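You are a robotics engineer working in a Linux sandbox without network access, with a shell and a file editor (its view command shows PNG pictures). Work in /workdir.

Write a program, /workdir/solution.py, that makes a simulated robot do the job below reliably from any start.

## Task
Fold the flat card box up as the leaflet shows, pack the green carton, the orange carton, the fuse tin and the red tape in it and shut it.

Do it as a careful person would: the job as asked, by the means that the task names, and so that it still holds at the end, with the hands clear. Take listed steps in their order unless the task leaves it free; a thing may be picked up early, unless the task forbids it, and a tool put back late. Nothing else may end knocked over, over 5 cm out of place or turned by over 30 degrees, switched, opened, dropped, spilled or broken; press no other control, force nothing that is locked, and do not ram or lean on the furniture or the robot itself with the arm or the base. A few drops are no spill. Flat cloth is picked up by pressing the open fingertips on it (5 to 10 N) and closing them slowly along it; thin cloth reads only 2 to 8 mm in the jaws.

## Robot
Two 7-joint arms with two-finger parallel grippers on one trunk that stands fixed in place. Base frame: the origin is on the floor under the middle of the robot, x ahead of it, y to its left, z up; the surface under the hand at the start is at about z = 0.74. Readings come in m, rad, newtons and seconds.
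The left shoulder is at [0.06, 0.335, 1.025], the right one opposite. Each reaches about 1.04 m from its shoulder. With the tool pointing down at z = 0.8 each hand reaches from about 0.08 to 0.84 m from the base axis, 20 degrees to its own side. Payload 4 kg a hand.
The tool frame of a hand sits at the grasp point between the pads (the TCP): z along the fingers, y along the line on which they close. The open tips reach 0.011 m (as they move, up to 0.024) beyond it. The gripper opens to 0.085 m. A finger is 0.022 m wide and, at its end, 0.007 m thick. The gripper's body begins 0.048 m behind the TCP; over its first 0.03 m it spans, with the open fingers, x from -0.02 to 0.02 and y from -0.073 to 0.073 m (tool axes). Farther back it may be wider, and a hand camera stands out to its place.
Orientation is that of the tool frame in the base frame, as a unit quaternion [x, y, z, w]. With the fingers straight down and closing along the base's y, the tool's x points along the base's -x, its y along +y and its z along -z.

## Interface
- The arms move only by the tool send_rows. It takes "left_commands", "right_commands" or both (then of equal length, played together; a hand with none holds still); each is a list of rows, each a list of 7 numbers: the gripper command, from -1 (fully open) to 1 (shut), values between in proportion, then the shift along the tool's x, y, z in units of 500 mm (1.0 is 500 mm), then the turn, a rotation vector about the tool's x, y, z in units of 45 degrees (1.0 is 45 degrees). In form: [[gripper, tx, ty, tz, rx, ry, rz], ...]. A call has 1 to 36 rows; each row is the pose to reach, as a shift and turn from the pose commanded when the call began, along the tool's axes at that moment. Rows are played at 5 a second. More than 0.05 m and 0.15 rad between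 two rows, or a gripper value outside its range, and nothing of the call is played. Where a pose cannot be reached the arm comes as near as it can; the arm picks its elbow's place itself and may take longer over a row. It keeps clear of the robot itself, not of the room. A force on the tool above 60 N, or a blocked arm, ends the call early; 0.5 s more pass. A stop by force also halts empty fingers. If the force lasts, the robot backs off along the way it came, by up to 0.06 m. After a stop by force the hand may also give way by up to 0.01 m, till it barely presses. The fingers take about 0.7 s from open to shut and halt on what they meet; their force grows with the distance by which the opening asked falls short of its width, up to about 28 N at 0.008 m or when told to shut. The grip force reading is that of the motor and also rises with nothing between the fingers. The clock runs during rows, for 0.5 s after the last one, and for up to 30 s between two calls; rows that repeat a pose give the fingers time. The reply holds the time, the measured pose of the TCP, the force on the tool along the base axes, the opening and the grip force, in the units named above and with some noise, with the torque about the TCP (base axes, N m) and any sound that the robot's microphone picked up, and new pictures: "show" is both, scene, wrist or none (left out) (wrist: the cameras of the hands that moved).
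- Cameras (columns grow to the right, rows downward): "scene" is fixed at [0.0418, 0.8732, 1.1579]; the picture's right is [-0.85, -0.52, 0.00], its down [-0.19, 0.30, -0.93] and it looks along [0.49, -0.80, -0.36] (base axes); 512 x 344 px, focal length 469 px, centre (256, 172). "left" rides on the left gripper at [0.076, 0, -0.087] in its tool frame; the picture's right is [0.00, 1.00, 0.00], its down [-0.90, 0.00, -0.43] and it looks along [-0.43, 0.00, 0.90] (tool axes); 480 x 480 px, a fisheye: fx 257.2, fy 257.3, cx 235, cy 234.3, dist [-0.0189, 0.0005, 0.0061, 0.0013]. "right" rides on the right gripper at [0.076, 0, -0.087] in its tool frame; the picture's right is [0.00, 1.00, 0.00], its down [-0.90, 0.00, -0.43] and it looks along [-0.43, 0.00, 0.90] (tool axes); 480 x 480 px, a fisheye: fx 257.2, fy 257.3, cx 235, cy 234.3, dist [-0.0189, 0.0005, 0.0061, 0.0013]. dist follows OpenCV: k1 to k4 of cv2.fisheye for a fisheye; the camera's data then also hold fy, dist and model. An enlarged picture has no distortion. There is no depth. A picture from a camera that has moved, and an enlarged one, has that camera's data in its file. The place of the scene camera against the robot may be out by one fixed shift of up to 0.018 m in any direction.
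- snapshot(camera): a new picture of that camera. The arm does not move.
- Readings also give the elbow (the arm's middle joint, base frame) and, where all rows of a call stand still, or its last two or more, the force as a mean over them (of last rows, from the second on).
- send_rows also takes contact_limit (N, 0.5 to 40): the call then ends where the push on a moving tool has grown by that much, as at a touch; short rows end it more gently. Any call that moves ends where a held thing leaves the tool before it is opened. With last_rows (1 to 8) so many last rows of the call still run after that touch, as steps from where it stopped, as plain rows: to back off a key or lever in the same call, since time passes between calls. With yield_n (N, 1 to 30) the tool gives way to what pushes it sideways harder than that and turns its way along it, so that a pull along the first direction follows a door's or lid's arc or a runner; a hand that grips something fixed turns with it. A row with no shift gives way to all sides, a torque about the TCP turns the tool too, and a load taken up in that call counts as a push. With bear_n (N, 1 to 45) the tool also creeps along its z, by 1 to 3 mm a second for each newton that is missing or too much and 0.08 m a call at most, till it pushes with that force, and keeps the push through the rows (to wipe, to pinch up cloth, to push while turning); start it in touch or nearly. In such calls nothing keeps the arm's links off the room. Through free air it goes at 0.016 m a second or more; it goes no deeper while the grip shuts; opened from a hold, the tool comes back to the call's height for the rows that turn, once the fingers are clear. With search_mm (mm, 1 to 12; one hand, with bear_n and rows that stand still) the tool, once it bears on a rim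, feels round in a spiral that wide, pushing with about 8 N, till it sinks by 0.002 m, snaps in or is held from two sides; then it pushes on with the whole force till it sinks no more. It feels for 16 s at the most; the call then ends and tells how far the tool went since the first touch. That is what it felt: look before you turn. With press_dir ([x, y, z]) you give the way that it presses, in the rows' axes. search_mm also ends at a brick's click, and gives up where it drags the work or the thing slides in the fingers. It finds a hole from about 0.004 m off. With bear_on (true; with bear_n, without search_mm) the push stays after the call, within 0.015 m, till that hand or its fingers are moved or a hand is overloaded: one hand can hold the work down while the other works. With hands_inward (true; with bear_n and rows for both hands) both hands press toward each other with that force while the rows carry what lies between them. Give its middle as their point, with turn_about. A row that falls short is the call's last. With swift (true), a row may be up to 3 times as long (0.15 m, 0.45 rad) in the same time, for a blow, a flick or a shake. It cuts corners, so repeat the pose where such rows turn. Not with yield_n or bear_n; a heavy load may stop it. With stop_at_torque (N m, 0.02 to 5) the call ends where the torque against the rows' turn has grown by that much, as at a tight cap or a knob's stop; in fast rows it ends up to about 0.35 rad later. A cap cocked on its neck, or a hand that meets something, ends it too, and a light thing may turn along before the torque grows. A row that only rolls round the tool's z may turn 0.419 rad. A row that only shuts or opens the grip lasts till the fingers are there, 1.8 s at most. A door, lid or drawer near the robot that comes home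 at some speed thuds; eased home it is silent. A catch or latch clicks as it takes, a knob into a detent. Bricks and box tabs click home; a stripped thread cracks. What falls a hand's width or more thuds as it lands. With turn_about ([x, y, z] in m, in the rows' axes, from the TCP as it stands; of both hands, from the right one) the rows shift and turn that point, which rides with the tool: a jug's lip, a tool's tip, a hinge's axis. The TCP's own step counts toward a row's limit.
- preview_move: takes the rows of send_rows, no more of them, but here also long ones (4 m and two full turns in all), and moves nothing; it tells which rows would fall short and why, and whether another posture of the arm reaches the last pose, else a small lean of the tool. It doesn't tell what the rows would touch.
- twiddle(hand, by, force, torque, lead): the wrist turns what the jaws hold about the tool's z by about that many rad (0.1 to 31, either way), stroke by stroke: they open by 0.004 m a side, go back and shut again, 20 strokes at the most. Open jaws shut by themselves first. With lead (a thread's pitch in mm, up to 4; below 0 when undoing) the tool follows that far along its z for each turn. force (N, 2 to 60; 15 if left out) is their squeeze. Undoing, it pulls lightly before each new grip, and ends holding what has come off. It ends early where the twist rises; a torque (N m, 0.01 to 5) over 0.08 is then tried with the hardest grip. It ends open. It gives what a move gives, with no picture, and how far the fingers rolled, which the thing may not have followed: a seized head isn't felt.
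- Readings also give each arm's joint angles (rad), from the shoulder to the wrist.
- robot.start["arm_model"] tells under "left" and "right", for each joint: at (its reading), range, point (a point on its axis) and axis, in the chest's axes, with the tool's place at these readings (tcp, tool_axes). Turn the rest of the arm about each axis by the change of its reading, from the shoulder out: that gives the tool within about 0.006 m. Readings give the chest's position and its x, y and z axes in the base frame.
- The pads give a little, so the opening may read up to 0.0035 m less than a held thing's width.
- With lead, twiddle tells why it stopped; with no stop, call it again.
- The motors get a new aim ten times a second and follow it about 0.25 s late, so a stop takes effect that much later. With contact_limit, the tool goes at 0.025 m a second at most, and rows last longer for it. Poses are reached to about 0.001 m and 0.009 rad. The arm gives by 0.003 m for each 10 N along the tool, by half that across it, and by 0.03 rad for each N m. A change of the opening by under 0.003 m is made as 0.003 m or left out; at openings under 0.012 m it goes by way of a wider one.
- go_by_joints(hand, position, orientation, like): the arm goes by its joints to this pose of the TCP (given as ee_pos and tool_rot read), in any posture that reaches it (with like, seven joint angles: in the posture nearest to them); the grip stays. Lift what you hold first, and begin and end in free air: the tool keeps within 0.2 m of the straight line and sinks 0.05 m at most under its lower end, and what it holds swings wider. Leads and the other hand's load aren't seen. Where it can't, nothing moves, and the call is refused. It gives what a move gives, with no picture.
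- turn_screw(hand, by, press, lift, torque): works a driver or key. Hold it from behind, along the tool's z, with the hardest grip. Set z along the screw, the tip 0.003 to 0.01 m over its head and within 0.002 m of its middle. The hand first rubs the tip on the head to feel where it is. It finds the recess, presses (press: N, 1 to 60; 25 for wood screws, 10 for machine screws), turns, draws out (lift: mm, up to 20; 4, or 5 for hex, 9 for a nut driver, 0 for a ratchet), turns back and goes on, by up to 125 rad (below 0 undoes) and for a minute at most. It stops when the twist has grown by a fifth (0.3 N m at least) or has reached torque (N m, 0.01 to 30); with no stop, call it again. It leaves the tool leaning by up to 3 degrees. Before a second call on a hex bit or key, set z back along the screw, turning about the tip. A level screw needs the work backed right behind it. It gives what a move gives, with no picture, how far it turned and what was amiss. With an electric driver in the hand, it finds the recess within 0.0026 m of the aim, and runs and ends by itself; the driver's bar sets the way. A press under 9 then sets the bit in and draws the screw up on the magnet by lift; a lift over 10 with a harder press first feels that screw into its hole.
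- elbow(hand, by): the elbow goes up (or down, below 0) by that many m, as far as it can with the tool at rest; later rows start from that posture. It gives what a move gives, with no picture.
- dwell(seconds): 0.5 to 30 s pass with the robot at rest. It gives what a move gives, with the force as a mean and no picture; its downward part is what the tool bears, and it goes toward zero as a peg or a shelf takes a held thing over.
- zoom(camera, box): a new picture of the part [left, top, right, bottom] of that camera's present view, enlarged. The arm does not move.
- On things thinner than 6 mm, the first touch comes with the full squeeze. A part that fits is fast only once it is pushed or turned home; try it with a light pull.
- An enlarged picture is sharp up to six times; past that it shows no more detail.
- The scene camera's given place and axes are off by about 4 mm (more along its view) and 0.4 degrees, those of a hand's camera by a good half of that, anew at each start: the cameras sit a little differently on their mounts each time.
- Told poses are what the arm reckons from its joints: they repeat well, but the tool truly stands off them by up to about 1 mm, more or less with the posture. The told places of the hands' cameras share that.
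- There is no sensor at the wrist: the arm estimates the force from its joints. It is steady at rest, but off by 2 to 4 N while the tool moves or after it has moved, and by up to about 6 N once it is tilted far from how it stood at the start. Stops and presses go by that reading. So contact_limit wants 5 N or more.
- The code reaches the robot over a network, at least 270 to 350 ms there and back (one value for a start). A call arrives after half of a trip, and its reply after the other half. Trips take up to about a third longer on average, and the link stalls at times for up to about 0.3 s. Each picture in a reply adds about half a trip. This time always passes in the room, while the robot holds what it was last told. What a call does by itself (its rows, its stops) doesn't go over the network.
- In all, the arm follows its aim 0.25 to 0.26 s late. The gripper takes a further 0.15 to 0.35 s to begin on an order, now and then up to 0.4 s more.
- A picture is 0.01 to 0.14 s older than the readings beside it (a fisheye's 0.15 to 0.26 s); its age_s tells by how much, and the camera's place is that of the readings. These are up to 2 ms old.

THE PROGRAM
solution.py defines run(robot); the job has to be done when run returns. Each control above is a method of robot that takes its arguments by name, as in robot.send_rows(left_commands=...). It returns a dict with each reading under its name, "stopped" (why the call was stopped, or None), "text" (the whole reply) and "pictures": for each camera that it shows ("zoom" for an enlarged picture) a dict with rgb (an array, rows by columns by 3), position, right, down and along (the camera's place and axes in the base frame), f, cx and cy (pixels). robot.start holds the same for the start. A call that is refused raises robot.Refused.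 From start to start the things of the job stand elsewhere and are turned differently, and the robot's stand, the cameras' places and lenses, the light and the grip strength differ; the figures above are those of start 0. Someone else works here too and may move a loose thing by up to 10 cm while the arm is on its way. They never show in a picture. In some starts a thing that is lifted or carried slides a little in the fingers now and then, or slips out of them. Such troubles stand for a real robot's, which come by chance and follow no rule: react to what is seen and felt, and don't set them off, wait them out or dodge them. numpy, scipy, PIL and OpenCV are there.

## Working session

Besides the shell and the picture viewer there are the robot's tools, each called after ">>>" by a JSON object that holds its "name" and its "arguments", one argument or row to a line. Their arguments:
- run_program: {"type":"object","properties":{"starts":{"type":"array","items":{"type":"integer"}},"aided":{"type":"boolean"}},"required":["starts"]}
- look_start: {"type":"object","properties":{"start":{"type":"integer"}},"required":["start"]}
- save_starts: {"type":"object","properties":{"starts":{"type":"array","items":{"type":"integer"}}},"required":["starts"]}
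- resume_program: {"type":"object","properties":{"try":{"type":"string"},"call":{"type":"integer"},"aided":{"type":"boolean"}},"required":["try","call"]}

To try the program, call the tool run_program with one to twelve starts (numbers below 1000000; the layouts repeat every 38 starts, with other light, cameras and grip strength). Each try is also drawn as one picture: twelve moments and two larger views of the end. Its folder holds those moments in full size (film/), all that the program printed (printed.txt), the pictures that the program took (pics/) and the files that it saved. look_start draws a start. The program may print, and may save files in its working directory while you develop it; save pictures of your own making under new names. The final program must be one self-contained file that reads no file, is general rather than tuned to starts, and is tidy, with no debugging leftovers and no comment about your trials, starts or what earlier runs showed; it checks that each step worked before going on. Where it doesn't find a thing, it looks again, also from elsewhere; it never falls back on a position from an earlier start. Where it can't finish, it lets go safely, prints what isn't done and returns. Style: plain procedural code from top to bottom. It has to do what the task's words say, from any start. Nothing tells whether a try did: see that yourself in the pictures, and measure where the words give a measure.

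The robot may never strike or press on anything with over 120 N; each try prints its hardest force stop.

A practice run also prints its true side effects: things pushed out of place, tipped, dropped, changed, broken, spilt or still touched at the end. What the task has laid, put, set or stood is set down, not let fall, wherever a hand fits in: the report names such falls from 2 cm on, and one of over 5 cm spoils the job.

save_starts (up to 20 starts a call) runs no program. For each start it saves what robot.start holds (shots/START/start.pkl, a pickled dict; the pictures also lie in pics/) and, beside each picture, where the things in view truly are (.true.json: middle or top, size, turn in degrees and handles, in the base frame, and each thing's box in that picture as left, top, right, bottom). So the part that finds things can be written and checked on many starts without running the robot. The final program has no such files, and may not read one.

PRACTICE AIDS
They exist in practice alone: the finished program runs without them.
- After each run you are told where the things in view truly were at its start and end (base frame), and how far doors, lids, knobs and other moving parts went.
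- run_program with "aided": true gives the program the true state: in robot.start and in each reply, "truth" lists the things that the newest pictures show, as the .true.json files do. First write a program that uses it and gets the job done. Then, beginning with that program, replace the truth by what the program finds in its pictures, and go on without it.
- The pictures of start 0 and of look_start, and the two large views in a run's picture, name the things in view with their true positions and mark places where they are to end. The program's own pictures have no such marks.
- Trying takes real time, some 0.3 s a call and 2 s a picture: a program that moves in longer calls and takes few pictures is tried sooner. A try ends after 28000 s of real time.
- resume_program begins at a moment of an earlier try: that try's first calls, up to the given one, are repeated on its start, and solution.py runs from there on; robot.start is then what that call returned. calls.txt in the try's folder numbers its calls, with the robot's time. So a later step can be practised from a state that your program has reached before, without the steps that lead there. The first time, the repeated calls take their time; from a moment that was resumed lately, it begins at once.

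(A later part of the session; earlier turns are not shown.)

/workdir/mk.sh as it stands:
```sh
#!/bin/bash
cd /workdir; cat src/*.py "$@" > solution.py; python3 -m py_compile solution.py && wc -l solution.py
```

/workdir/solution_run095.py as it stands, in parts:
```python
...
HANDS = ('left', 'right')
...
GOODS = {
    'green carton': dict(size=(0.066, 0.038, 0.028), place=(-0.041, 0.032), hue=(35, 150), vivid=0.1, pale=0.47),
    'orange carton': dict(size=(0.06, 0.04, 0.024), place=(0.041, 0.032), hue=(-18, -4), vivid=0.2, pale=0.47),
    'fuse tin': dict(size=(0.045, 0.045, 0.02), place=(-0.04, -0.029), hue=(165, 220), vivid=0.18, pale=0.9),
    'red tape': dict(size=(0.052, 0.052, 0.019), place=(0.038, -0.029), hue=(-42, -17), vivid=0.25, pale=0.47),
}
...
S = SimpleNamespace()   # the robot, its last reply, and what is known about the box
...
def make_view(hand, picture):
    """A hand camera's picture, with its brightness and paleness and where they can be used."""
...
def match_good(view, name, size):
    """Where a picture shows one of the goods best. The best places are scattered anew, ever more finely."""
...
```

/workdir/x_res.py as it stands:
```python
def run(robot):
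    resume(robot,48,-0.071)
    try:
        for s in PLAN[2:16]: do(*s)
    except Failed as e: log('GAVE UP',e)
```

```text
truly, at the start (base frame, m): flat card box middle [0.521, 0.164, 0.741], turned -59.0 degrees; green carton middle [0.39, -0.303, 0.765], turned -160.0 degrees; flat card box inside top [0.522, 0.165, 0.743], turned -59.0 degrees; orange carton middle [0.362, -0.224, 0.763], turned -160.0 degrees; fuse tin middle [0.5, -0.264, 0.761], turned 110.0 degrees; red tape middle [0.472, -0.185, 0.76], turned 110.0 degrees; small goods board middle [0.434, -0.243, 0.745], turned 110.0 degrees; flat card box front wall middle [0.432, 0.11, 0.741], turned to -0.0 degrees (shut 90.0, open 0.0); flat card box right side middle [0.583, 0.062, 0.741], turned to 0.0 degrees (shut 90.0, open 0.0); flat card box back wall middle [0.61, 0.218, 0.741], turned to -0.0 degrees (shut 90.0, open 0.0); flat card box wall top middle [0.41, 0.097, 0.741], turned to -0.0 degrees (shut 90.0, open 0.0); flat card box left side middle [0.459, 0.266, 0.741], turned to 0.0 degrees (shut 90.0, open 0.0); flat card box right front ear middle [0.491, 0.007, 0.741], turned to -0.0 degrees (shut 90.0, open 0.0); flat card box inner wall middle [0.388, 0.084, 0.741], turned to 0.0 degrees (shut 90.0, open 0.0); flat card box right back ear middle [0.671, 0.116, 0.741], turned to 0.0 degrees (shut 90.0, open 0.0); flat card box left front ear middle [0.368, 0.211, 0.741], turned to -0.0 degrees (shut 90.0, open 0.0)
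truly, at the end (base frame, m): flat card box middle [0.516, 0.029, 0.741], turned 1.0 degrees; flat card box inside top [0.516, 0.031, 0.743], turned 1.0 degrees; flat card box wall top middle [0.517, -0.049, 0.786], turned to 93.1 degrees (shut 90.0, open 0.0); flat card box lid flap middle [0.517, -0.041, 0.769], turned to 87.0 degrees (shut 90.0, open 0.0); flat card box front wall middle [0.517, -0.052, 0.764], turned to 89.4 degrees (shut 90.0, open 0.0); flat card box inner wall middle [0.517, -0.045, 0.764], turned to 86.0 degrees (shut 90.0, open 0.0); flat card box lid middle [0.516, 0.037, 0.787], turned to 92.4 degrees (shut 90.0, open 0.0); flat card box right lid wing middle [0.606, 0.034, 0.77], turned to 97.7 degrees (shut 90.0, open 0.0); flat card box left lid wing middle [0.426, 0.032, 0.77], turned to 98.2 degrees (shut 90.0, open 0.0); flat card box right side middle [0.613, 0.03, 0.764], turned to 89.6 degrees (shut 90.0, open 0.0); flat card box left side middle [0.419, 0.028, 0.764], turned to 89.6 degrees (shut 90.0, open 0.0); small goods board middle [0.434, -0.243, 0.745], turned 110.0 degrees; flat card box back wall middle [0.515, 0.112, 0.764], turned to 87.2 degrees (shut 90.0, open 0.0); flat card box right back ear middle [0.586, 0.109, 0.764], turned to 89.4 degrees (shut 90.0, open 0.0); flat card box left back ear middle [0.444, 0.107, 0.764], turned to 89.4 degrees (shut 90.0, open 0.0); blue t-shirt middle [0.652, 0.635, 0.786], its own corners (two of the hem, then the upper outer ends) [[0.61, 0.537, 0.742], [0.628, 0.568, 0.741], [0.692, 0.538, 0.77], [0.678, 0.539, 0.744]], the middle of its top edge [0.674, 0.693, 0.819], 12% lying open
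truly, parts that move: flat card box front wall turns from 90 (shut) to 0 (open) degrees: -0 at the start, -0 to 90.6 on the way, 89.4 at the end; flat card box right side turns from 90 (shut) to 0 (open) degrees: 0 at the start, 0 to 160.2 on the way, 89.6 at the end; flat card box back wall turns from 90 (shut) to 0 (open) degrees: -0 at the start, -0.1 to 90.7 on the way, 87.2 at the end; flat card box wall top turns from 90 (shut) to 0 (open) degrees: -0 at the start, -0 to 117.4 on the way, 93.1 at the end; flat card box left side turns from 90 (shut) to 0 (open) degrees: 0 at the start, 0 to 161.1 on the way, 89.6 at the end; flat card box right front ear turns from 90 (shut) to 0 (open) degrees: -0 at the start, -76 to 164.8 on the way, 89.6 at the end; flat card box inner wall turns from 90 (shut) to 0 (open) degrees: 0 at the start, 0 to 109.3 on the way, 86 at the end; flat card box right back ear turns from 90 (shut) to 0 (open) degrees: 0 at the start, -76 to 172 on the way, 89.4 at the end
The box is folded, packed and shut.

start 7708: the program ran to its end; ended at 888 s after 357 calls; force stops 0; side effects: none; picture: runs/095_start7708/film.png
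truly, at the start (base frame, m): flat card box middle [0.429, 0.097, 0.741], turned -59.0 degrees; green carton middle [0.512, -0.175, 0.765], turned 1.0 degrees; flat card box inside top [0.43, 0.098, 0.743], turned -59.0 degrees; orange carton middle [0.514, -0.259, 0.763], turned 1.0 degrees; fuse tin middle [0.395, -0.177, 0.761], turned -89.0 degrees; red tape middle [0.397, -0.261, 0.76], turned -89.0 degrees; flat card box back wall middle [0.518, 0.151, 0.741], turned to -0.0 degrees (shut 90.0, open 0.0); flat card box lid middle [0.603, 0.202, 0.741], turned to 0.0 degrees (shut 90.0, open 0.0); flat card box left back ear middle [0.456, 0.252, 0.741], turned to 0.0 degrees (shut 90.0, open 0.0); flat card box right back ear middle [0.579, 0.049, 0.741], turned to 0.0 degrees (shut 90.0, open 0.0); small goods board middle [0.451, -0.218, 0.745], turned -89.0 degrees; flat card box left lid wing middle [0.549, 0.297, 0.741], turned to 0.0 degrees (shut 90.0, open 0.0); flat card box right lid wing middle [0.662, 0.11, 0.741], turned to 0.0 degrees (shut 90.0, open 0.0); flat card box left side middle [0.367, 0.199, 0.741], turned to 0.0 degrees (shut 90.0, open 0.0); flat card box right side middle [0.49, -0.005, 0.741], turned to 0.0 degrees (shut 90.0, open 0.0); flat card box lid flap middle [0.684, 0.251, 0.741], turned to 0.0 degrees (shut 90.0, open 0.0)
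truly, at the end (base frame, m): flat card box middle [0.514, 0.028, 0.741], turned 1.0 degrees; flat card box inside top [0.514, 0.029, 0.743], turned 1.0 degrees; flat card box wall top middle [0.515, -0.051, 0.786], turned to 93.1 degrees (shut 90.0, open 0.0); flat card box lid flap middle [0.515, -0.043, 0.769], turned to 87.0 degrees (shut 90.0, open 0.0); flat card box front wall middle [0.515, -0.054, 0.764], turned to 89.4 degrees (shut 90.0, open 0.0); flat card box inner wall middle [0.515, -0.047, 0.764], turned to 86.0 degrees (shut 90.0, open 0.0); flat card box lid middle [0.514, 0.035, 0.787], turned to 92.4 degrees (shut 90.0, open 0.0); flat card box right lid wing middle [0.603, 0.033, 0.77], turned to 97.9 degrees (shut 90.0, open 0.0); flat card box left lid wing middle [0.424, 0.03, 0.77], turned to 98.0 degrees (shut 90.0, open 0.0); flat card box right side middle [0.61, 0.029, 0.764], turned to 89.6 degrees (shut 90.0, open 0.0); flat card box left side middle [0.417, 0.026, 0.764], turned to 89.6 degrees (shut 90.0, open 0.0); small goods board middle [0.451, -0.218, 0.745], turned -89.0 degrees; flat card box back wall middle [0.512, 0.11, 0.764], turned to 87.2 degrees (shut 90.0, open 0.0); flat card box right back ear middle [0.583, 0.107, 0.764], turned to 89.4 degrees (shut 90.0, open 0.0); flat card box left back ear middle [0.441, 0.105, 0.764], turned to 89.4 degrees (shut 90.0, open 0.0); blue t-shirt middle [0.652, 0.585, 0.786], its own corners (two of the hem, then the upper outer ends) [[0.61, 0.487, 0.742], [0.628, 0.518, 0.741], [0.692, 0.488, 0.77], [0.678, 0.489, 0.744]], the middle of its top edge [0.674, 0.643, 0.819], 12% lying open
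truly, parts that move: flat card box back wall turns from 90 (shut) to 0 (open) degrees: -0 at the start, -0.2 to 90.7 on the way, 87.2 at the end; flat card box lid turns from 90 (shut) to 0 (open) degrees: 0 at the start, -0.4 to 92.4 on the way, 92.4 at the end; flat card box left back ear turns from 90 (shut) to 0 (open) degrees: 0 at the start, -78.8 to 172 on the way, 89.4 at the end; flat card box right back ear turns from 90 (shut) to 0 (open) degrees: 0 at the start, -74.5 to 172 on the way, 89.4 at the end; flat card box left lid wing turns from 90 (shut) to 0 (open) degrees: 0 at the start, 0 to 172 on the way, 98 at the end; flat card box right lid wing turns from 90 (shut) to 0 (open) degrees: 0 at the start, 0 to 172 on the way, 97.9 at the end; flat card box left side turns from 90 (shut) to 0 (open) degrees: 0 at the start, 0 to 160.9 on the way, 89.6 at the end; flat card box right side turns from 90 (shut) to 0 (open) degrees: 0 at the start, 0 to 159.7 on the way, 89.6 at the end
The box is folded, packed and shut.

start 7786: the program ran to its end; ended at 989 s after 403 calls; force stops 0; side effects: none; picture: runs/095_start7786/film.png
truly, at the start (base frame, m): flat card box middle [0.47, 0.062, 0.741], turned -34.0 degrees; green carton middle [0.454, -0.365, 0.765], turned -77.0 degrees; flat card box inside top [0.471, 0.063, 0.743], turned -34.0 degrees; orange carton middle [0.372, -0.383, 0.763], turned -77.0 degrees; fuse tin middle [0.429, -0.251, 0.761], turned -167.0 degrees; red tape middle [0.347, -0.269, 0.76], turned -167.0 degrees; flat card box right side middle [0.569, -0.005, 0.741], turned to 0.0 degrees (shut 90.0, open 0.0); small goods board middle [0.4, -0.313, 0.745], turned -167.0 degrees; flat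 card box right front ear middle [0.509, -0.094, 0.741], turned to -0.0 degrees (shut 90.0, open 0.0); flat card box right back ear middle [0.627, 0.081, 0.741], turned to 0.0 degrees (shut 90.0, open 0.0); flat card box front wall middle [0.412, -0.025, 0.741], turned to -0.0 degrees (shut 90.0, open 0.0); flat card box back wall middle [0.528, 0.148, 0.741], turned to -0.0 degrees (shut 90.0, open 0.0); flat card box wall top middle [0.397, -0.046, 0.741], turned to -0.0 degrees (shut 90.0, open 0.0); flat card box inner wall middle [0.383, -0.067, 0.741], turned to 0.0 degrees (shut 90.0, open 0.0); flat card box left side middle [0.371, 0.128, 0.741], turned to 0.0 degrees (shut 90.0, open 0.0); flat card box right lid wing middle [0.676, 0.171, 0.741], turned to 0.0 degrees (shut 90.0, open 0.0)
truly, at the end (base frame, m): flat card box middle [0.516, 0.029, 0.741], turned 0.0 degrees; green carton middle [0.477, 0.062, 0.757], turned 0.0 degrees; flat card box inside top [0.516, 0.031, 0.743], turned 0.0 degrees; orange carton middle [0.558, 0.063, 0.755], turned 0.0 degrees; fuse tin middle [0.476, 0.002, 0.753], turned -78.0 degrees; red tape middle [0.555, 0.0, 0.752], turned -76.0 degrees; flat card box wall top middle [0.517, -0.049, 0.786], turned to 92.5 degrees (shut 90.0, open 0.0); flat card box front wall middle [0.517, -0.053, 0.764], turned to 89.4 degrees (shut 90.0, open 0.0); flat card box lid flap middle [0.517, -0.041, 0.768], turned to 86.8 degrees (shut 90.0, open 0.0); flat card box inner wall middle [0.517, -0.045, 0.764], turned to 86.6 degrees (shut 90.0, open 0.0); flat card box lid middle [0.516, 0.036, 0.787], turned to 92.7 degrees (shut 90.0, open 0.0); flat card box left lid wing middle [0.427, 0.033, 0.77], turned to 98.4 degrees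 (shut 90.0, open 0.0); flat card box right lid wing middle [0.606, 0.034, 0.769], turned to 98.0 degrees (shut 90.0, open 0.0); flat card box left side middle [0.42, 0.029, 0.764], turned to 89.6 degrees (shut 90.0, open 0.0); flat card box right side middle [0.613, 0.03, 0.764], turned to 89.6 degrees (shut 90.0, open 0.0); flat card box back wall middle [0.516, 0.112, 0.764], turned to 87.2 degrees (shut 90.0, open 0.0)
truly, parts that move: flat card box right side turns from 90 (shut) to 0 (open) degrees: 0 at the start, 0 to 160.1 on the way, 89.6 at the end; flat card box right front ear turns from 90 (shut) to 0 (open) degrees: -0 at the start, -75.7 to 163.8 on the way, 89.6 at the end; flat card box right back ear turns from 90 (shut) to 0 (open) degrees: 0 at the start, -75.6 to 172 on the way, 89.4 at the end; flat card box front wall turns from 90 (shut) to 0 (open) degrees: -0 at the start, -0 to 90.6 on the way, 89.4 at the end; flat card box back wall turns from 90 (shut) to 0 (open) degrees: -0 at the start, -0.1 to 90.7 on the way, 87.2 at the end; flat card box wall top turns from 90 (shut) to 0 (open) degrees: -0 at the start, -0 to 118.5 on the way, 92.5 at the end; flat card box inner wall turns from 90 (shut) to 0 (open) degrees: 0 at the start, 0 to 109.3 on the way, 86.6 at the end; flat card box left side turns from 90 (shut) to 0 (open) degrees: 0 at the start, 0 to 161.2 on the way, 89.6 at the end
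The box is folded, packed and shut.

start 7865: the program ran to its end; ended at 1642 s after 649 calls; force stops 0; side effects: none; picture: runs/095_start7865/film.png
truly, at the start (base frame, m): flat card box middle [0.478, 0.135, 0.741], turned -9.0 degrees; green carton middle [0.36, -0.237, 0.765], turned 95.0 degrees; flat card box inside top [0.478, 0.137, 0.743], turned -9.0 degrees; orange carton middle [0.443, -0.231, 0.763], turned 95.0 degrees; fuse tin middle [0.369, -0.354, 0.761], turned 5.0 degrees; red tape middle [0.452, -0.347, 0.76], turned 5.0 degrees; flat card box right side middle [0.596, 0.117, 0.741], turned to 0.0 degrees (shut 90.0, open 0.0); flat card box front wall middle [0.462, 0.032, 0.741], turned to -0.0 degrees (shut 90.0, open 0.0); flat card box right front ear middle [0.579, 0.012, 0.741], turned to -0.0 degrees (shut 90.0, open 0.0); flat card box wall top middle [0.458, 0.007, 0.741], turned to -0.0 degrees (shut 90.0, open 0.0); small goods board middle [0.406, -0.296, 0.745], turned 5.0 degrees; flat card box right back ear middle [0.611, 0.22, 0.741], turned to 0.0 degrees (shut 90.0, open 0.0); flat card box back wall middle [0.494, 0.238, 0.741], turned to -0.0 degrees (shut 90.0, open 0.0); flat card box inner wall middle [0.454, -0.019, 0.741], turned to 0.0 degrees (shut 90.0, open 0.0); flat card box left side middle [0.36, 0.153, 0.741], turned to 0.0 degrees (shut 90.0, open 0.0); flat card box left front ear middle [0.344, 0.048, 0.741], turned to -0.0 degrees (shut 90.0, open 0.0)
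truly, at the end (base frame, m): flat card box middle [0.515, 0.032, 0.741], turned 0.0 degrees; green carton middle [0.39, -0.074, 0.773], turned 37.0 degrees; flat card box inside top [0.515, 0.034, 0.743], turned 0.0 degrees; orange carton middle [0.443, -0.231, 0.763], turned 95.0 degrees; fuse tin middle [0.369, -0.354, 0.761], turned 5.0 degrees; red tape middle [0.452, -0.347, 0.76], turned 5.0 degrees; flat card box lid flap middle [0.513, 0.285, 0.862], turned to 54.4 degrees (shut 90.0, open 0.0); flat card box left lid wing middle [0.425, 0.211, 0.82], turned to 99.5 degrees (shut 90.0, open 0.0); flat card box wall top middle [0.516, -0.046, 0.786], turned to 92.6 degrees (shut 90.0, open 0.0); flat card box lid middle [0.514, 0.218, 0.804], turned to -0.3 degrees (shut 90.0, open 0.0); flat card box front wall middle [0.516, -0.05, 0.764], turned to 89.4 degrees (shut 90.0, open 0.0); small goods board middle [0.406, -0.296, 0.745], turned 5.0 degrees; flat card box inner wall middle [0.516, -0.043, 0.764], turned to 86.5 degrees (shut 90.0, open 0.0); flat card box right lid wing middle [0.603, 0.212, 0.82], turned to 98.9 degrees (shut 90.0, open 0.0); flat card box right side middle [0.612, 0.033, 0.764], turned to 89.5 degrees (shut 90.0, open 0.0); flat card box left side middle [0.418, 0.031, 0.764], turned to 89.5 degrees (shut 90.0, open 0.0)
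truly, parts that move: flat card box right side turns from 90 (shut) to 0 (open) degrees: 0 at the start, 0 to 160.4 on the way, 89.5 at the end; flat card box front wall turns from 90 (shut) to 0 (open) degrees: -0 at the start, -0 to 90.6 on the way, 89.4 at the end; flat card box right front ear turns from 90 (shut) to 0 (open) degrees: -0 at the start, -76.8 to 162.1 on the way, 89.6 at the end; flat card box wall top turns from 90 (shut) to 0 (open) degrees: -0 at the start, -0 to 117.7 on the way, 92.6 at the end; flat card box right back ear turns from 90 (shut) to 0 (open) degrees: 0 at the start, -76.8 to 172 on the way, 93.6 at the end; flat card box back wall turns from 90 (shut) to 0 (open) degrees: -0 at the start, -0 to 88.1 on the way, 31.2 at the end; flat card box inner wall turns from 90 (shut) to 0 (open) degrees: 0 at the start, 0 to 109.9 on the way, 86.5 at the end; flat card box left side turns from 90 (shut) to 0 (open) degrees: 0 at the start, 0 to 161.1 on the way, 89.5 at the end
Not done: packing the goods, shutting the lid (pack failed: the green carton does not stay in sight).
```

```bash
cd /workdir; ls runs/095_start7865 runs/095_start7865/film; ls runs/095_start7865/pics | tail -70 | tr '\n' ' '; wc -l runs/095_start7865/calls.txt; sed -n 255,300p runs/095_start7865/calls.txt | cut -c1-200
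```

```text
runs/095_start7865:
calls.txt
film
film.png
pics
printed.txt
solution.py

runs/095_start7865/film:
00_0s.png
01_55s.png
02_96s.png
03_160s.png
04_249s.png
05_389s.png
06_536s.png
07_736s.png
08_919s.png
09_1139s.png
10_1340s.png
11_1642s.png
623_right.json 623_right.png 626_right.json 626_right.png 629_right.json 629_right.png 631_right.json 631_right.png 633_right.json 633_right.png 635_right.json 635_right.png 638_right.json 638_right.png 644_right.json 644_right.png 646_right.json 646_right.png 648_right.json 648_right.png 650_right.json 650_right.png 653_right.json 653_right.png 656_right.json 656_right.png 659_right.json 659_right.png 661_right.json 661_right.png 663_right.json 663_right.png 665_right.json 665_right.png 668_right.json 668_right.png 671_right.json 671_right.png 673_right.json 673_right.png 675_right.json 675_right.png 677_right.json 677_right.png 680_right.json 680_right.png 683_right.json 683_right.png 686_right.json 686_right.png 688_right.json 688_right.png 690_right.json 690_right.png 692_right.json 692_right.png 694_right.json 694_right.png 697_right.json 697_right.png 703_right.json 703_right.png 705_right.json 705_right.png 707_right.json 707_right.png 709_right.json 709_right.png 711_right.json 711_right.png 649 runs/095_start7865/calls.txt
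255 620.1 s send_rows
256 625.5 s send_rows
257 628.2 s send_rows
258 630.6 s send_rows
259 634.4 s send_rows
260 636.0 s send_rows
261 641.0 s send_rows
262 641.3 s snapshot
263 645.5 s send_rows
264 648.9 s send_rows
265 649.2 s snapshot
266 659.1 s send_rows
267 660.3 s send_rows
268 660.6 s snapshot
269 663.2 s send_rows
270 666.6 s send_rows
271 669.8 s send_rows
272 671.2 s send_rows
273 674.9 s send_rows
274 677.1 s send_rows
275 679.0 s send_rows
276 680.8 s send_rows
277 682.0 s send_rows
278 686.2 s send_rows
279 686.5 s snapshot
280 692.5 s send_rows
281 692.9 s snapshot
282 698.0 s send_rows
283 698.3 s snapshot
284 705.2 s send_rows
285 705.5 s snapshot
286 711.4 s send_rows
287 711.7 s snapshot
288 716.9 s send_rows
289 718.1 s send_rows
290 718.4 s snapshot
291 720.8 s send_rows
292 723.4 s send_rows
293 723.7 s snapshot
294 728.8 s send_rows
295 729.1 s snapshot
296 735.8 s send_rows
297 736.2 s snapshot
298 742.1 s send_rows
299 742.4 s snapshot
300 747.5 s send_rows
```

View /workdir/runs/095_start7865/film.png

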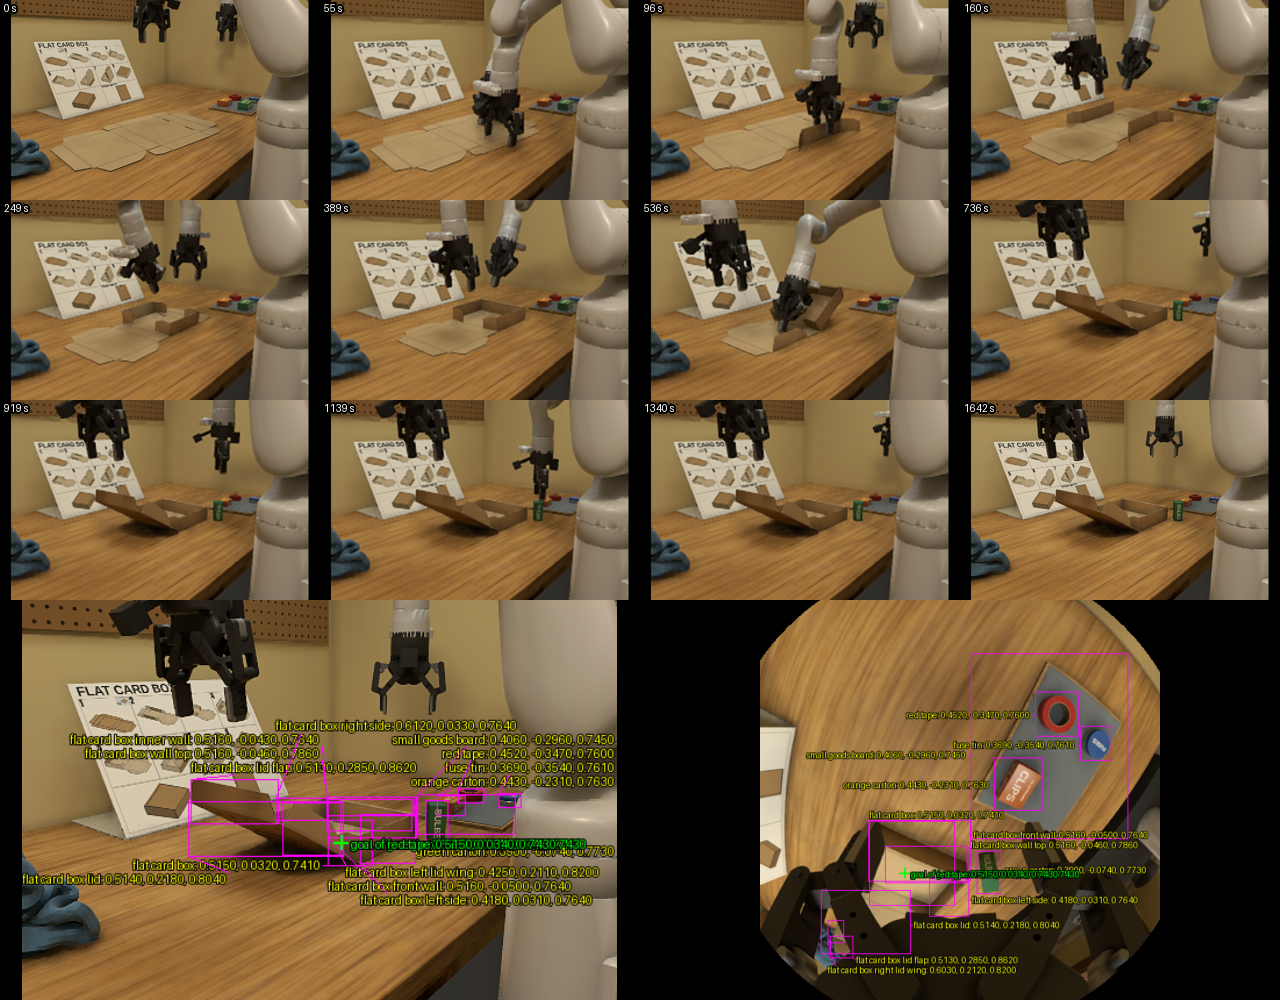

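```bash
cd /workdir; cat mont.py; python3 - <<'E'
import glob
from PIL import Image,ImageDraw
runs=sorted(glob.glob('runs/095_start*'))
M=Image.new('RGB',(4*400,3*400))
for k,r in enumerate(runs[:11]):
    f=sorted(glob.glob(r+'/pics/*_right.png'))
    im=Image.open(f[-3]).convert('RGB').crop((90,70,390,370)).resize((400,400),Image.BICUBIC); ImageDraw.Draw(im).text((4,4),r[-4:]+' '+f[-3][-13:],fill='white')
    M.paste(im,(400*(k%4),400*(k//4)))
M.save('inside_095.png')
f=sorted(glob.glob('runs/095_start7865/pics/*_right.png')); print([x[-13:-10] for x in f[:45]])
E
cat x6.py x8.py
```

```text
import sys,glob
from PIL import Image,ImageDraw
out=sys.argv[1]; cols=int(sys.argv[2]); fs=sys.argv[3:]
ims=[Image.open(f).convert('RGB') for f in fs]
w=max(i.width for i in ims);h=max(i.height for i in ims)
M=Image.new('RGB',(w*cols,h*((len(ims)+cols-1)//cols)))
for k,(i,f) in enumerate(zip(ims,fs)):
    ImageDraw.Draw(i).text((2,2),f.split('/')[-1],fill=(255,255,0))
    M.paste(i,((k%cols)*w,(k//cols)*h))
M.save(out)
['000', '014', '017', '019', '022', '024', '066', '093', '134', '159', '190', '193', '201', '204', '239', '263', '287', '312', '315', '327', '329', '331', '334', '336', '339', '342', '344', '347', '349', '352', '355', '357', '359', '361', '365', '368', '370', '372', '374', '377', '384', '386', '388', '390', '392']
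def place_box(): pass
def box_stayed(hand): return True
def inspect(hand,*a):
    hover('right',box_point(0,0,.15)); return take_view('right')
def fold_box():
    S.box.update(yaw=0,x=np.clip(S.box['x'],.42,.55))
def shut_lid(effort): pass
def lid_shut(): return True
def tumble(name,spot,tilt,push):
    take(name); way=np.array([0.,1,0]); g=S.held[2]
    travel({'right':(np.array([*spot,TABLE+0.12]),lean(way,0,way),g)},0.1)
    aim=(np.array([*spot,TABLE+0.075]),lean(way,tilt,way),g)
    move('right',(aim[0]+UP*0.04,*aim[1:]),aim,rest=1)
    move('right',(aim[0]-way*push,aim[1],-1.),step=0.02,rest=3); S.held=None
    move('right',shifted(S.aim['right'],UP*0.08)); move('right',(S.aim['right'][0],lean(way,0,way),-1.),rest=1); settle('right')
    for roll,h in ((450,0.16),(360,0.1),(300,0.2)):
        hover('right',np.array([*spot,TABLE+h]),roll,0.1); D.tag='tumbled'; spot_goods(take_view('right'))
    log('TUMBLED',name,D.T[name])
def pack_goods():
    for name,spot,tilt,push in zip(GOODS,((0.6,-0.33),(0.6,-0.24),(0.6,-0.15),(0.52,-0.14)),(88,88,88,88),PUSH):
        try: tumble(name,spot,tilt,push)
        except Failed: let_go()
def run(robot):
    resume(robot,376,-0.13)
    S.goods_edge=S.box['y']-0.135
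    S.box.update(LOCKED)
    D.probe=True
    try: shut_lid(0)
    except Failed as e: let_go()
    show('after')
    log(lid_shut())
    S.robot.dwell(seconds=20); probe('late')
    show('end')
```

View /workdir/inside_095.png

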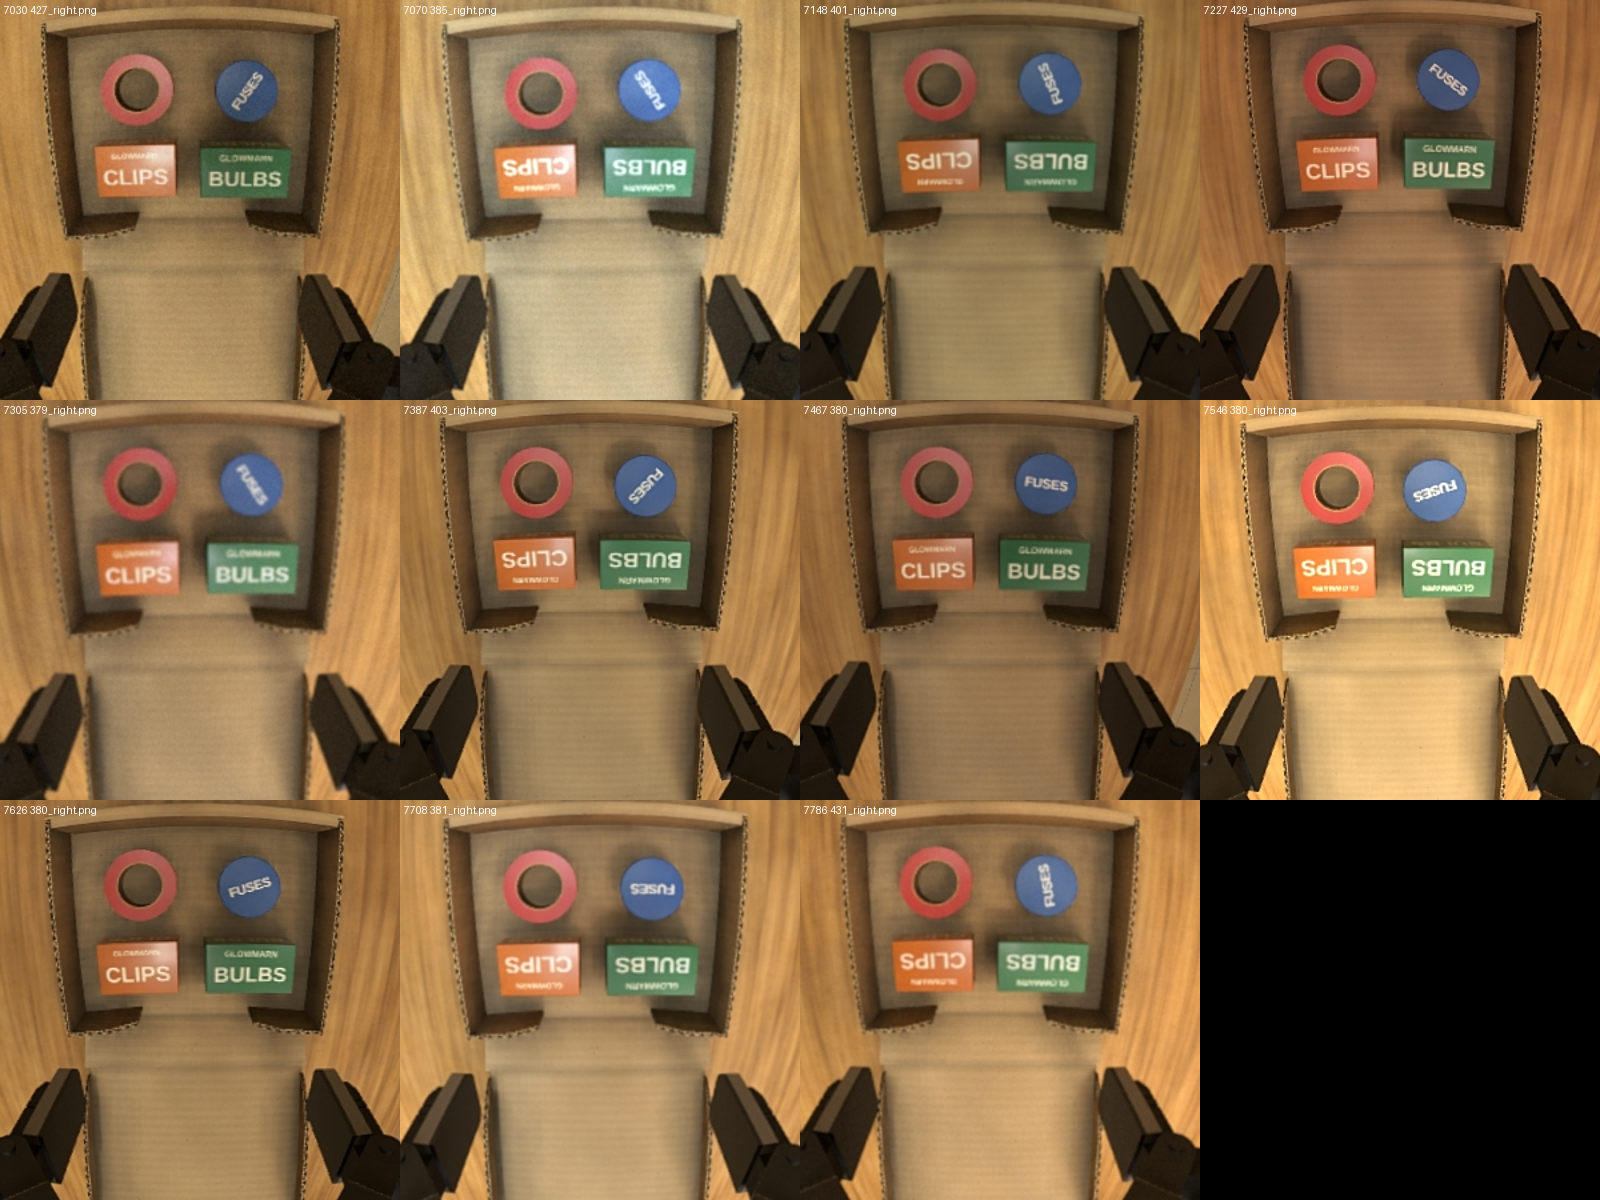

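```bash
cd /workdir; P=runs/095_start7865/pics; python3 mont.py m.png 3 $P/315_right.png $P/327_right.png $P/329_right.png $P/331_right.png $P/336_right.png $P/339_right.png; cat $P/327_right.json | head -c 600; cat rs.sh brief.sh
```

```text
{"position": [0.5139, -0.0096, 1.0066], "right": [-1.0, -0.0014, 0.0019], "down": [-0.0004, 0.9049, 0.4256], "along": [-0.0022, 0.4256, -0.9049], "f": 257.2, "cx": 235.0, "cy": 234.3, "fy": 257.3, "dist": [-0.0189, 0.0005, 0.0061, 0.0013], "model": "fisheye", "age_s": 0.226}#!/bin/bash
# rs.sh call from to [edge] : build a resume program running PLAN[from:to]
cat > /workdir/x_res.py <<F
def run(robot):
    resume(robot,$1,${4:--0.065})
    try:
        for s in PLAN[$2:$3]: do(*s)
    except Failed as e: log('GAVE UP',e)
F
/workdir/mk.sh ${DEV:-dev_truth.py} x_res.py
#!/bin/bash
# troubles and end state of each start of a run
for d in /workdir/runs/$1_start*; do echo "== ${d##*_}: $(cat $d/printed.txt | tail -1)"; awk '/^[a-z]/{step=$1" "$2} /FAILED|NOT DONE|NOT SEEN|elbow|tilt/{print "  ["step"]"substr($0,2,110)} /^end/{print "  "$0}' $d/log.txt | head -${2:-12}; done
```

View /workdir/m.png

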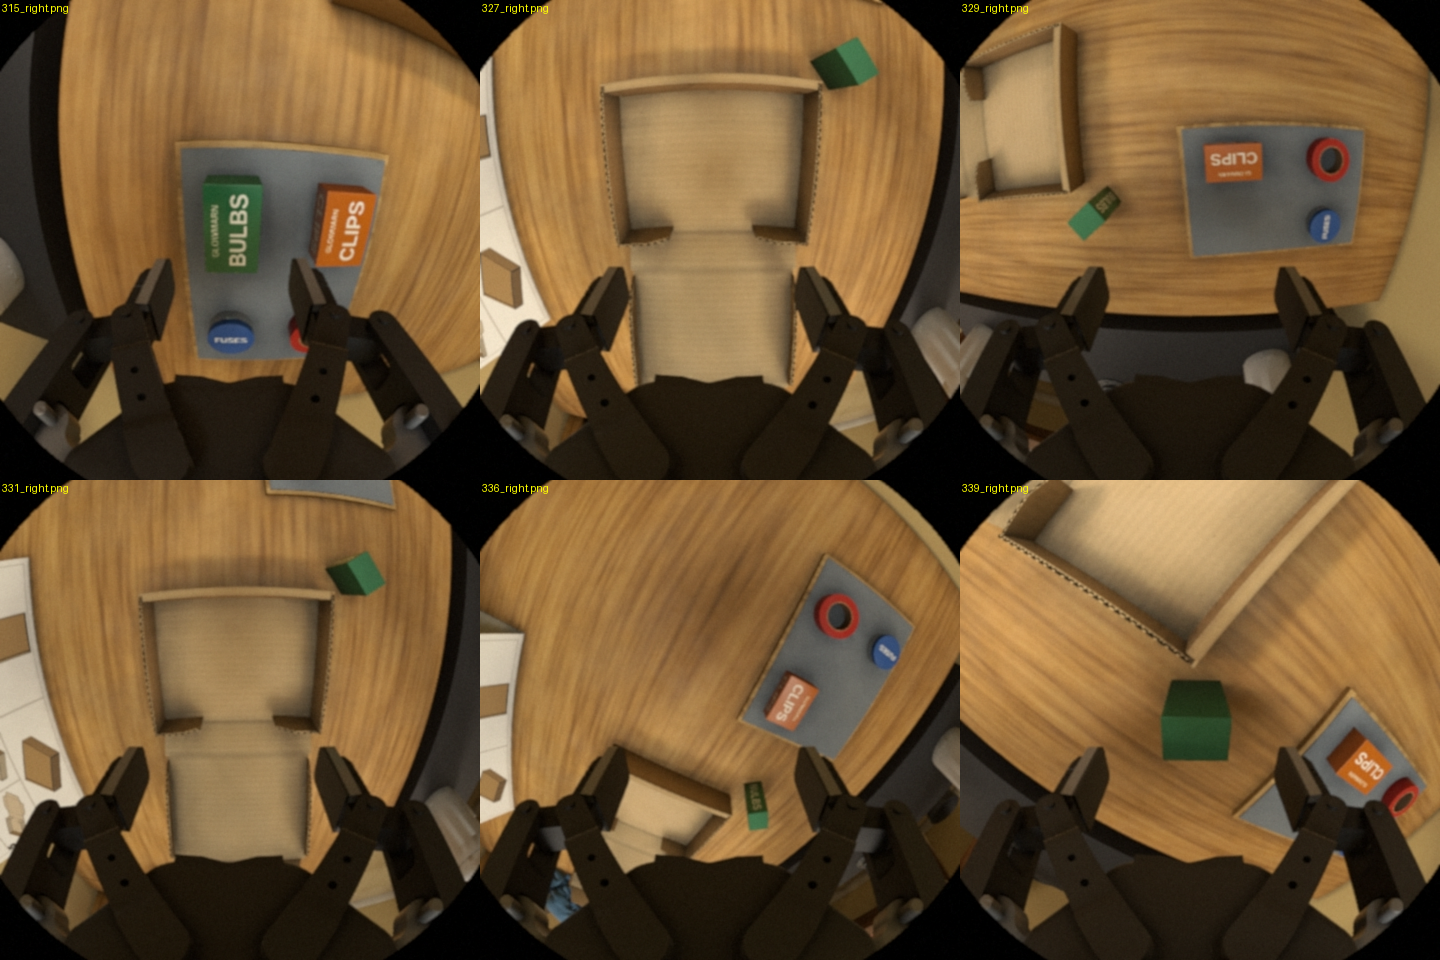

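```bash
cd /workdir; cat t20.py; grep -h TUMBLED runs/06[78]*/log.txt runs/05*/log.txt 2>/dev/null | python3 -c "
import sys,re
for l in sys.stdin: print(l[8:22], re.findall(r\"'(?:tilt|foot_top_z)': (\[[^]]*\]|[\d.]+)\",l))"; cat > t35.py <<'E'
from vt import *
S.mount_error={h:np.zeros(6) for h in HANDS}
def load(f):
    p=json.load(open(f[:-3]+'json')); p['rgb']=np.array(Image.open(f).convert('RGB')); return make_view('right',p)
l,w,h=GOODS['green carton']['size']
for f in sorted(glob.glob('runs/095_start7865/pics/*_right.png'))[18:36]:
    v=load(f); o=[match_good(v,'green carton',s) for s in ((l,w,h),(l,h,w),(w,h,l))]
    g=o[2]; print(f[-13:-10],['%.2f'%x.score for x in o],np.round((g.foot-(0.39,-0.074,0.74))*1e3),round(g.yaw%180))
E
python3 t35.py
```

```text
import glob,re,collections,numpy as np
st=collections.defaultdict(list)
for f in sorted(glob.glob('runs/06[36]_start*/log.txt')+glob.glob('runs/071*/log.txt')):
    step=None
    for l in open(f):
        if re.match(r'[a-z]',l):
            w=l.split(); step=w[0]+(' '+' '.join(w[1:3]) if w[0]=='fold_ears' else '')
        m=re.match(r'  look\d+ (\w) \S+ e\((.*?)\) (\(?)',l)
        if m: st[step,m[1],'plain' if m[3] else 'panel'].append([float(v) for v in m[2].split(',')])
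for k,v in st.items():
    v=np.array(v); print(k,len(v),'mean',v.mean(0).round(1),'sd',v.std(0).round(1),'max',abs(v).max(0))
green carton { ['0', '[0.74, 0.768]']
orange carton  ['90', '[0.74, 0.78]']
fuse tin {'nam ['180', '[0.74, 0.76]']
red tape {'nam ['180', '[0.74, 0.759]']
green carton { ['0', '[0.74, 0.768]']
orange carton  ['90', '[0.74, 0.78]']
fuse tin {'nam ['0', '[0.74, 0.76]']
red tape {'nam ['85', '[0.795, 0.851]']
green carton { ['0', '[0.74, 0.768]']
orange carton  ['90', '[0.74, 0.78]']
fuse tin {'nam ['180', '[0.74, 0.76]']
red tape {'nam ['84', '[0.788, 0.859]']
315 ['0.88', '0.73', '0.79'] [ -35. -148.   12.] 95
327 ['0.55', '0.25', '0.88'] [ 4. -2.  0.] 127
329 ['0.29', '0.51', '0.82'] [4. 0. 0.] 127
331 ['0.37', '0.29', '0.81'] [ 5. -3.  0.] 126
334 ['0.60', '0.51', '0.37'] [  47. -155.   12.] 94
336 ['0.21', '0.62', '0.73'] [ 7. -6.  0.] 129
339 ['0.37', '0.34', '0.96'] [1. 3. 0.] 127
342 ['0.29', '0.51', '0.84'] [4. 0. 0.] 128
344 ['0.35', '0.31', '0.81'] [ 5. -3.  0.] 127
347 ['0.58', '0.48', '0.38'] [-2. -0.  2.] 132
349 ['0.26', '0.61', '0.74'] [ 7. -6.  0.] 127
352 ['0.34', '0.36', '0.97'] [1. 4. 0.] 128
355 ['0.27', '0.52', '0.82'] [ 4. -0.  0.] 128
357 ['0.35', '0.31', '0.81'] [ 5. -3.  0.] 126
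359 ['0.56', '0.48', '0.38'] [  48. -155.   12.] 96
361 ['0.26', '0.63', '0.73'] [ 7. -6.  0.] 128
365 ['0.33', '0.38', '0.96'] [1. 3. 0.] 127
368 ['0.30', '0.50', '0.83'] [ 3. -0.  0.] 128
```

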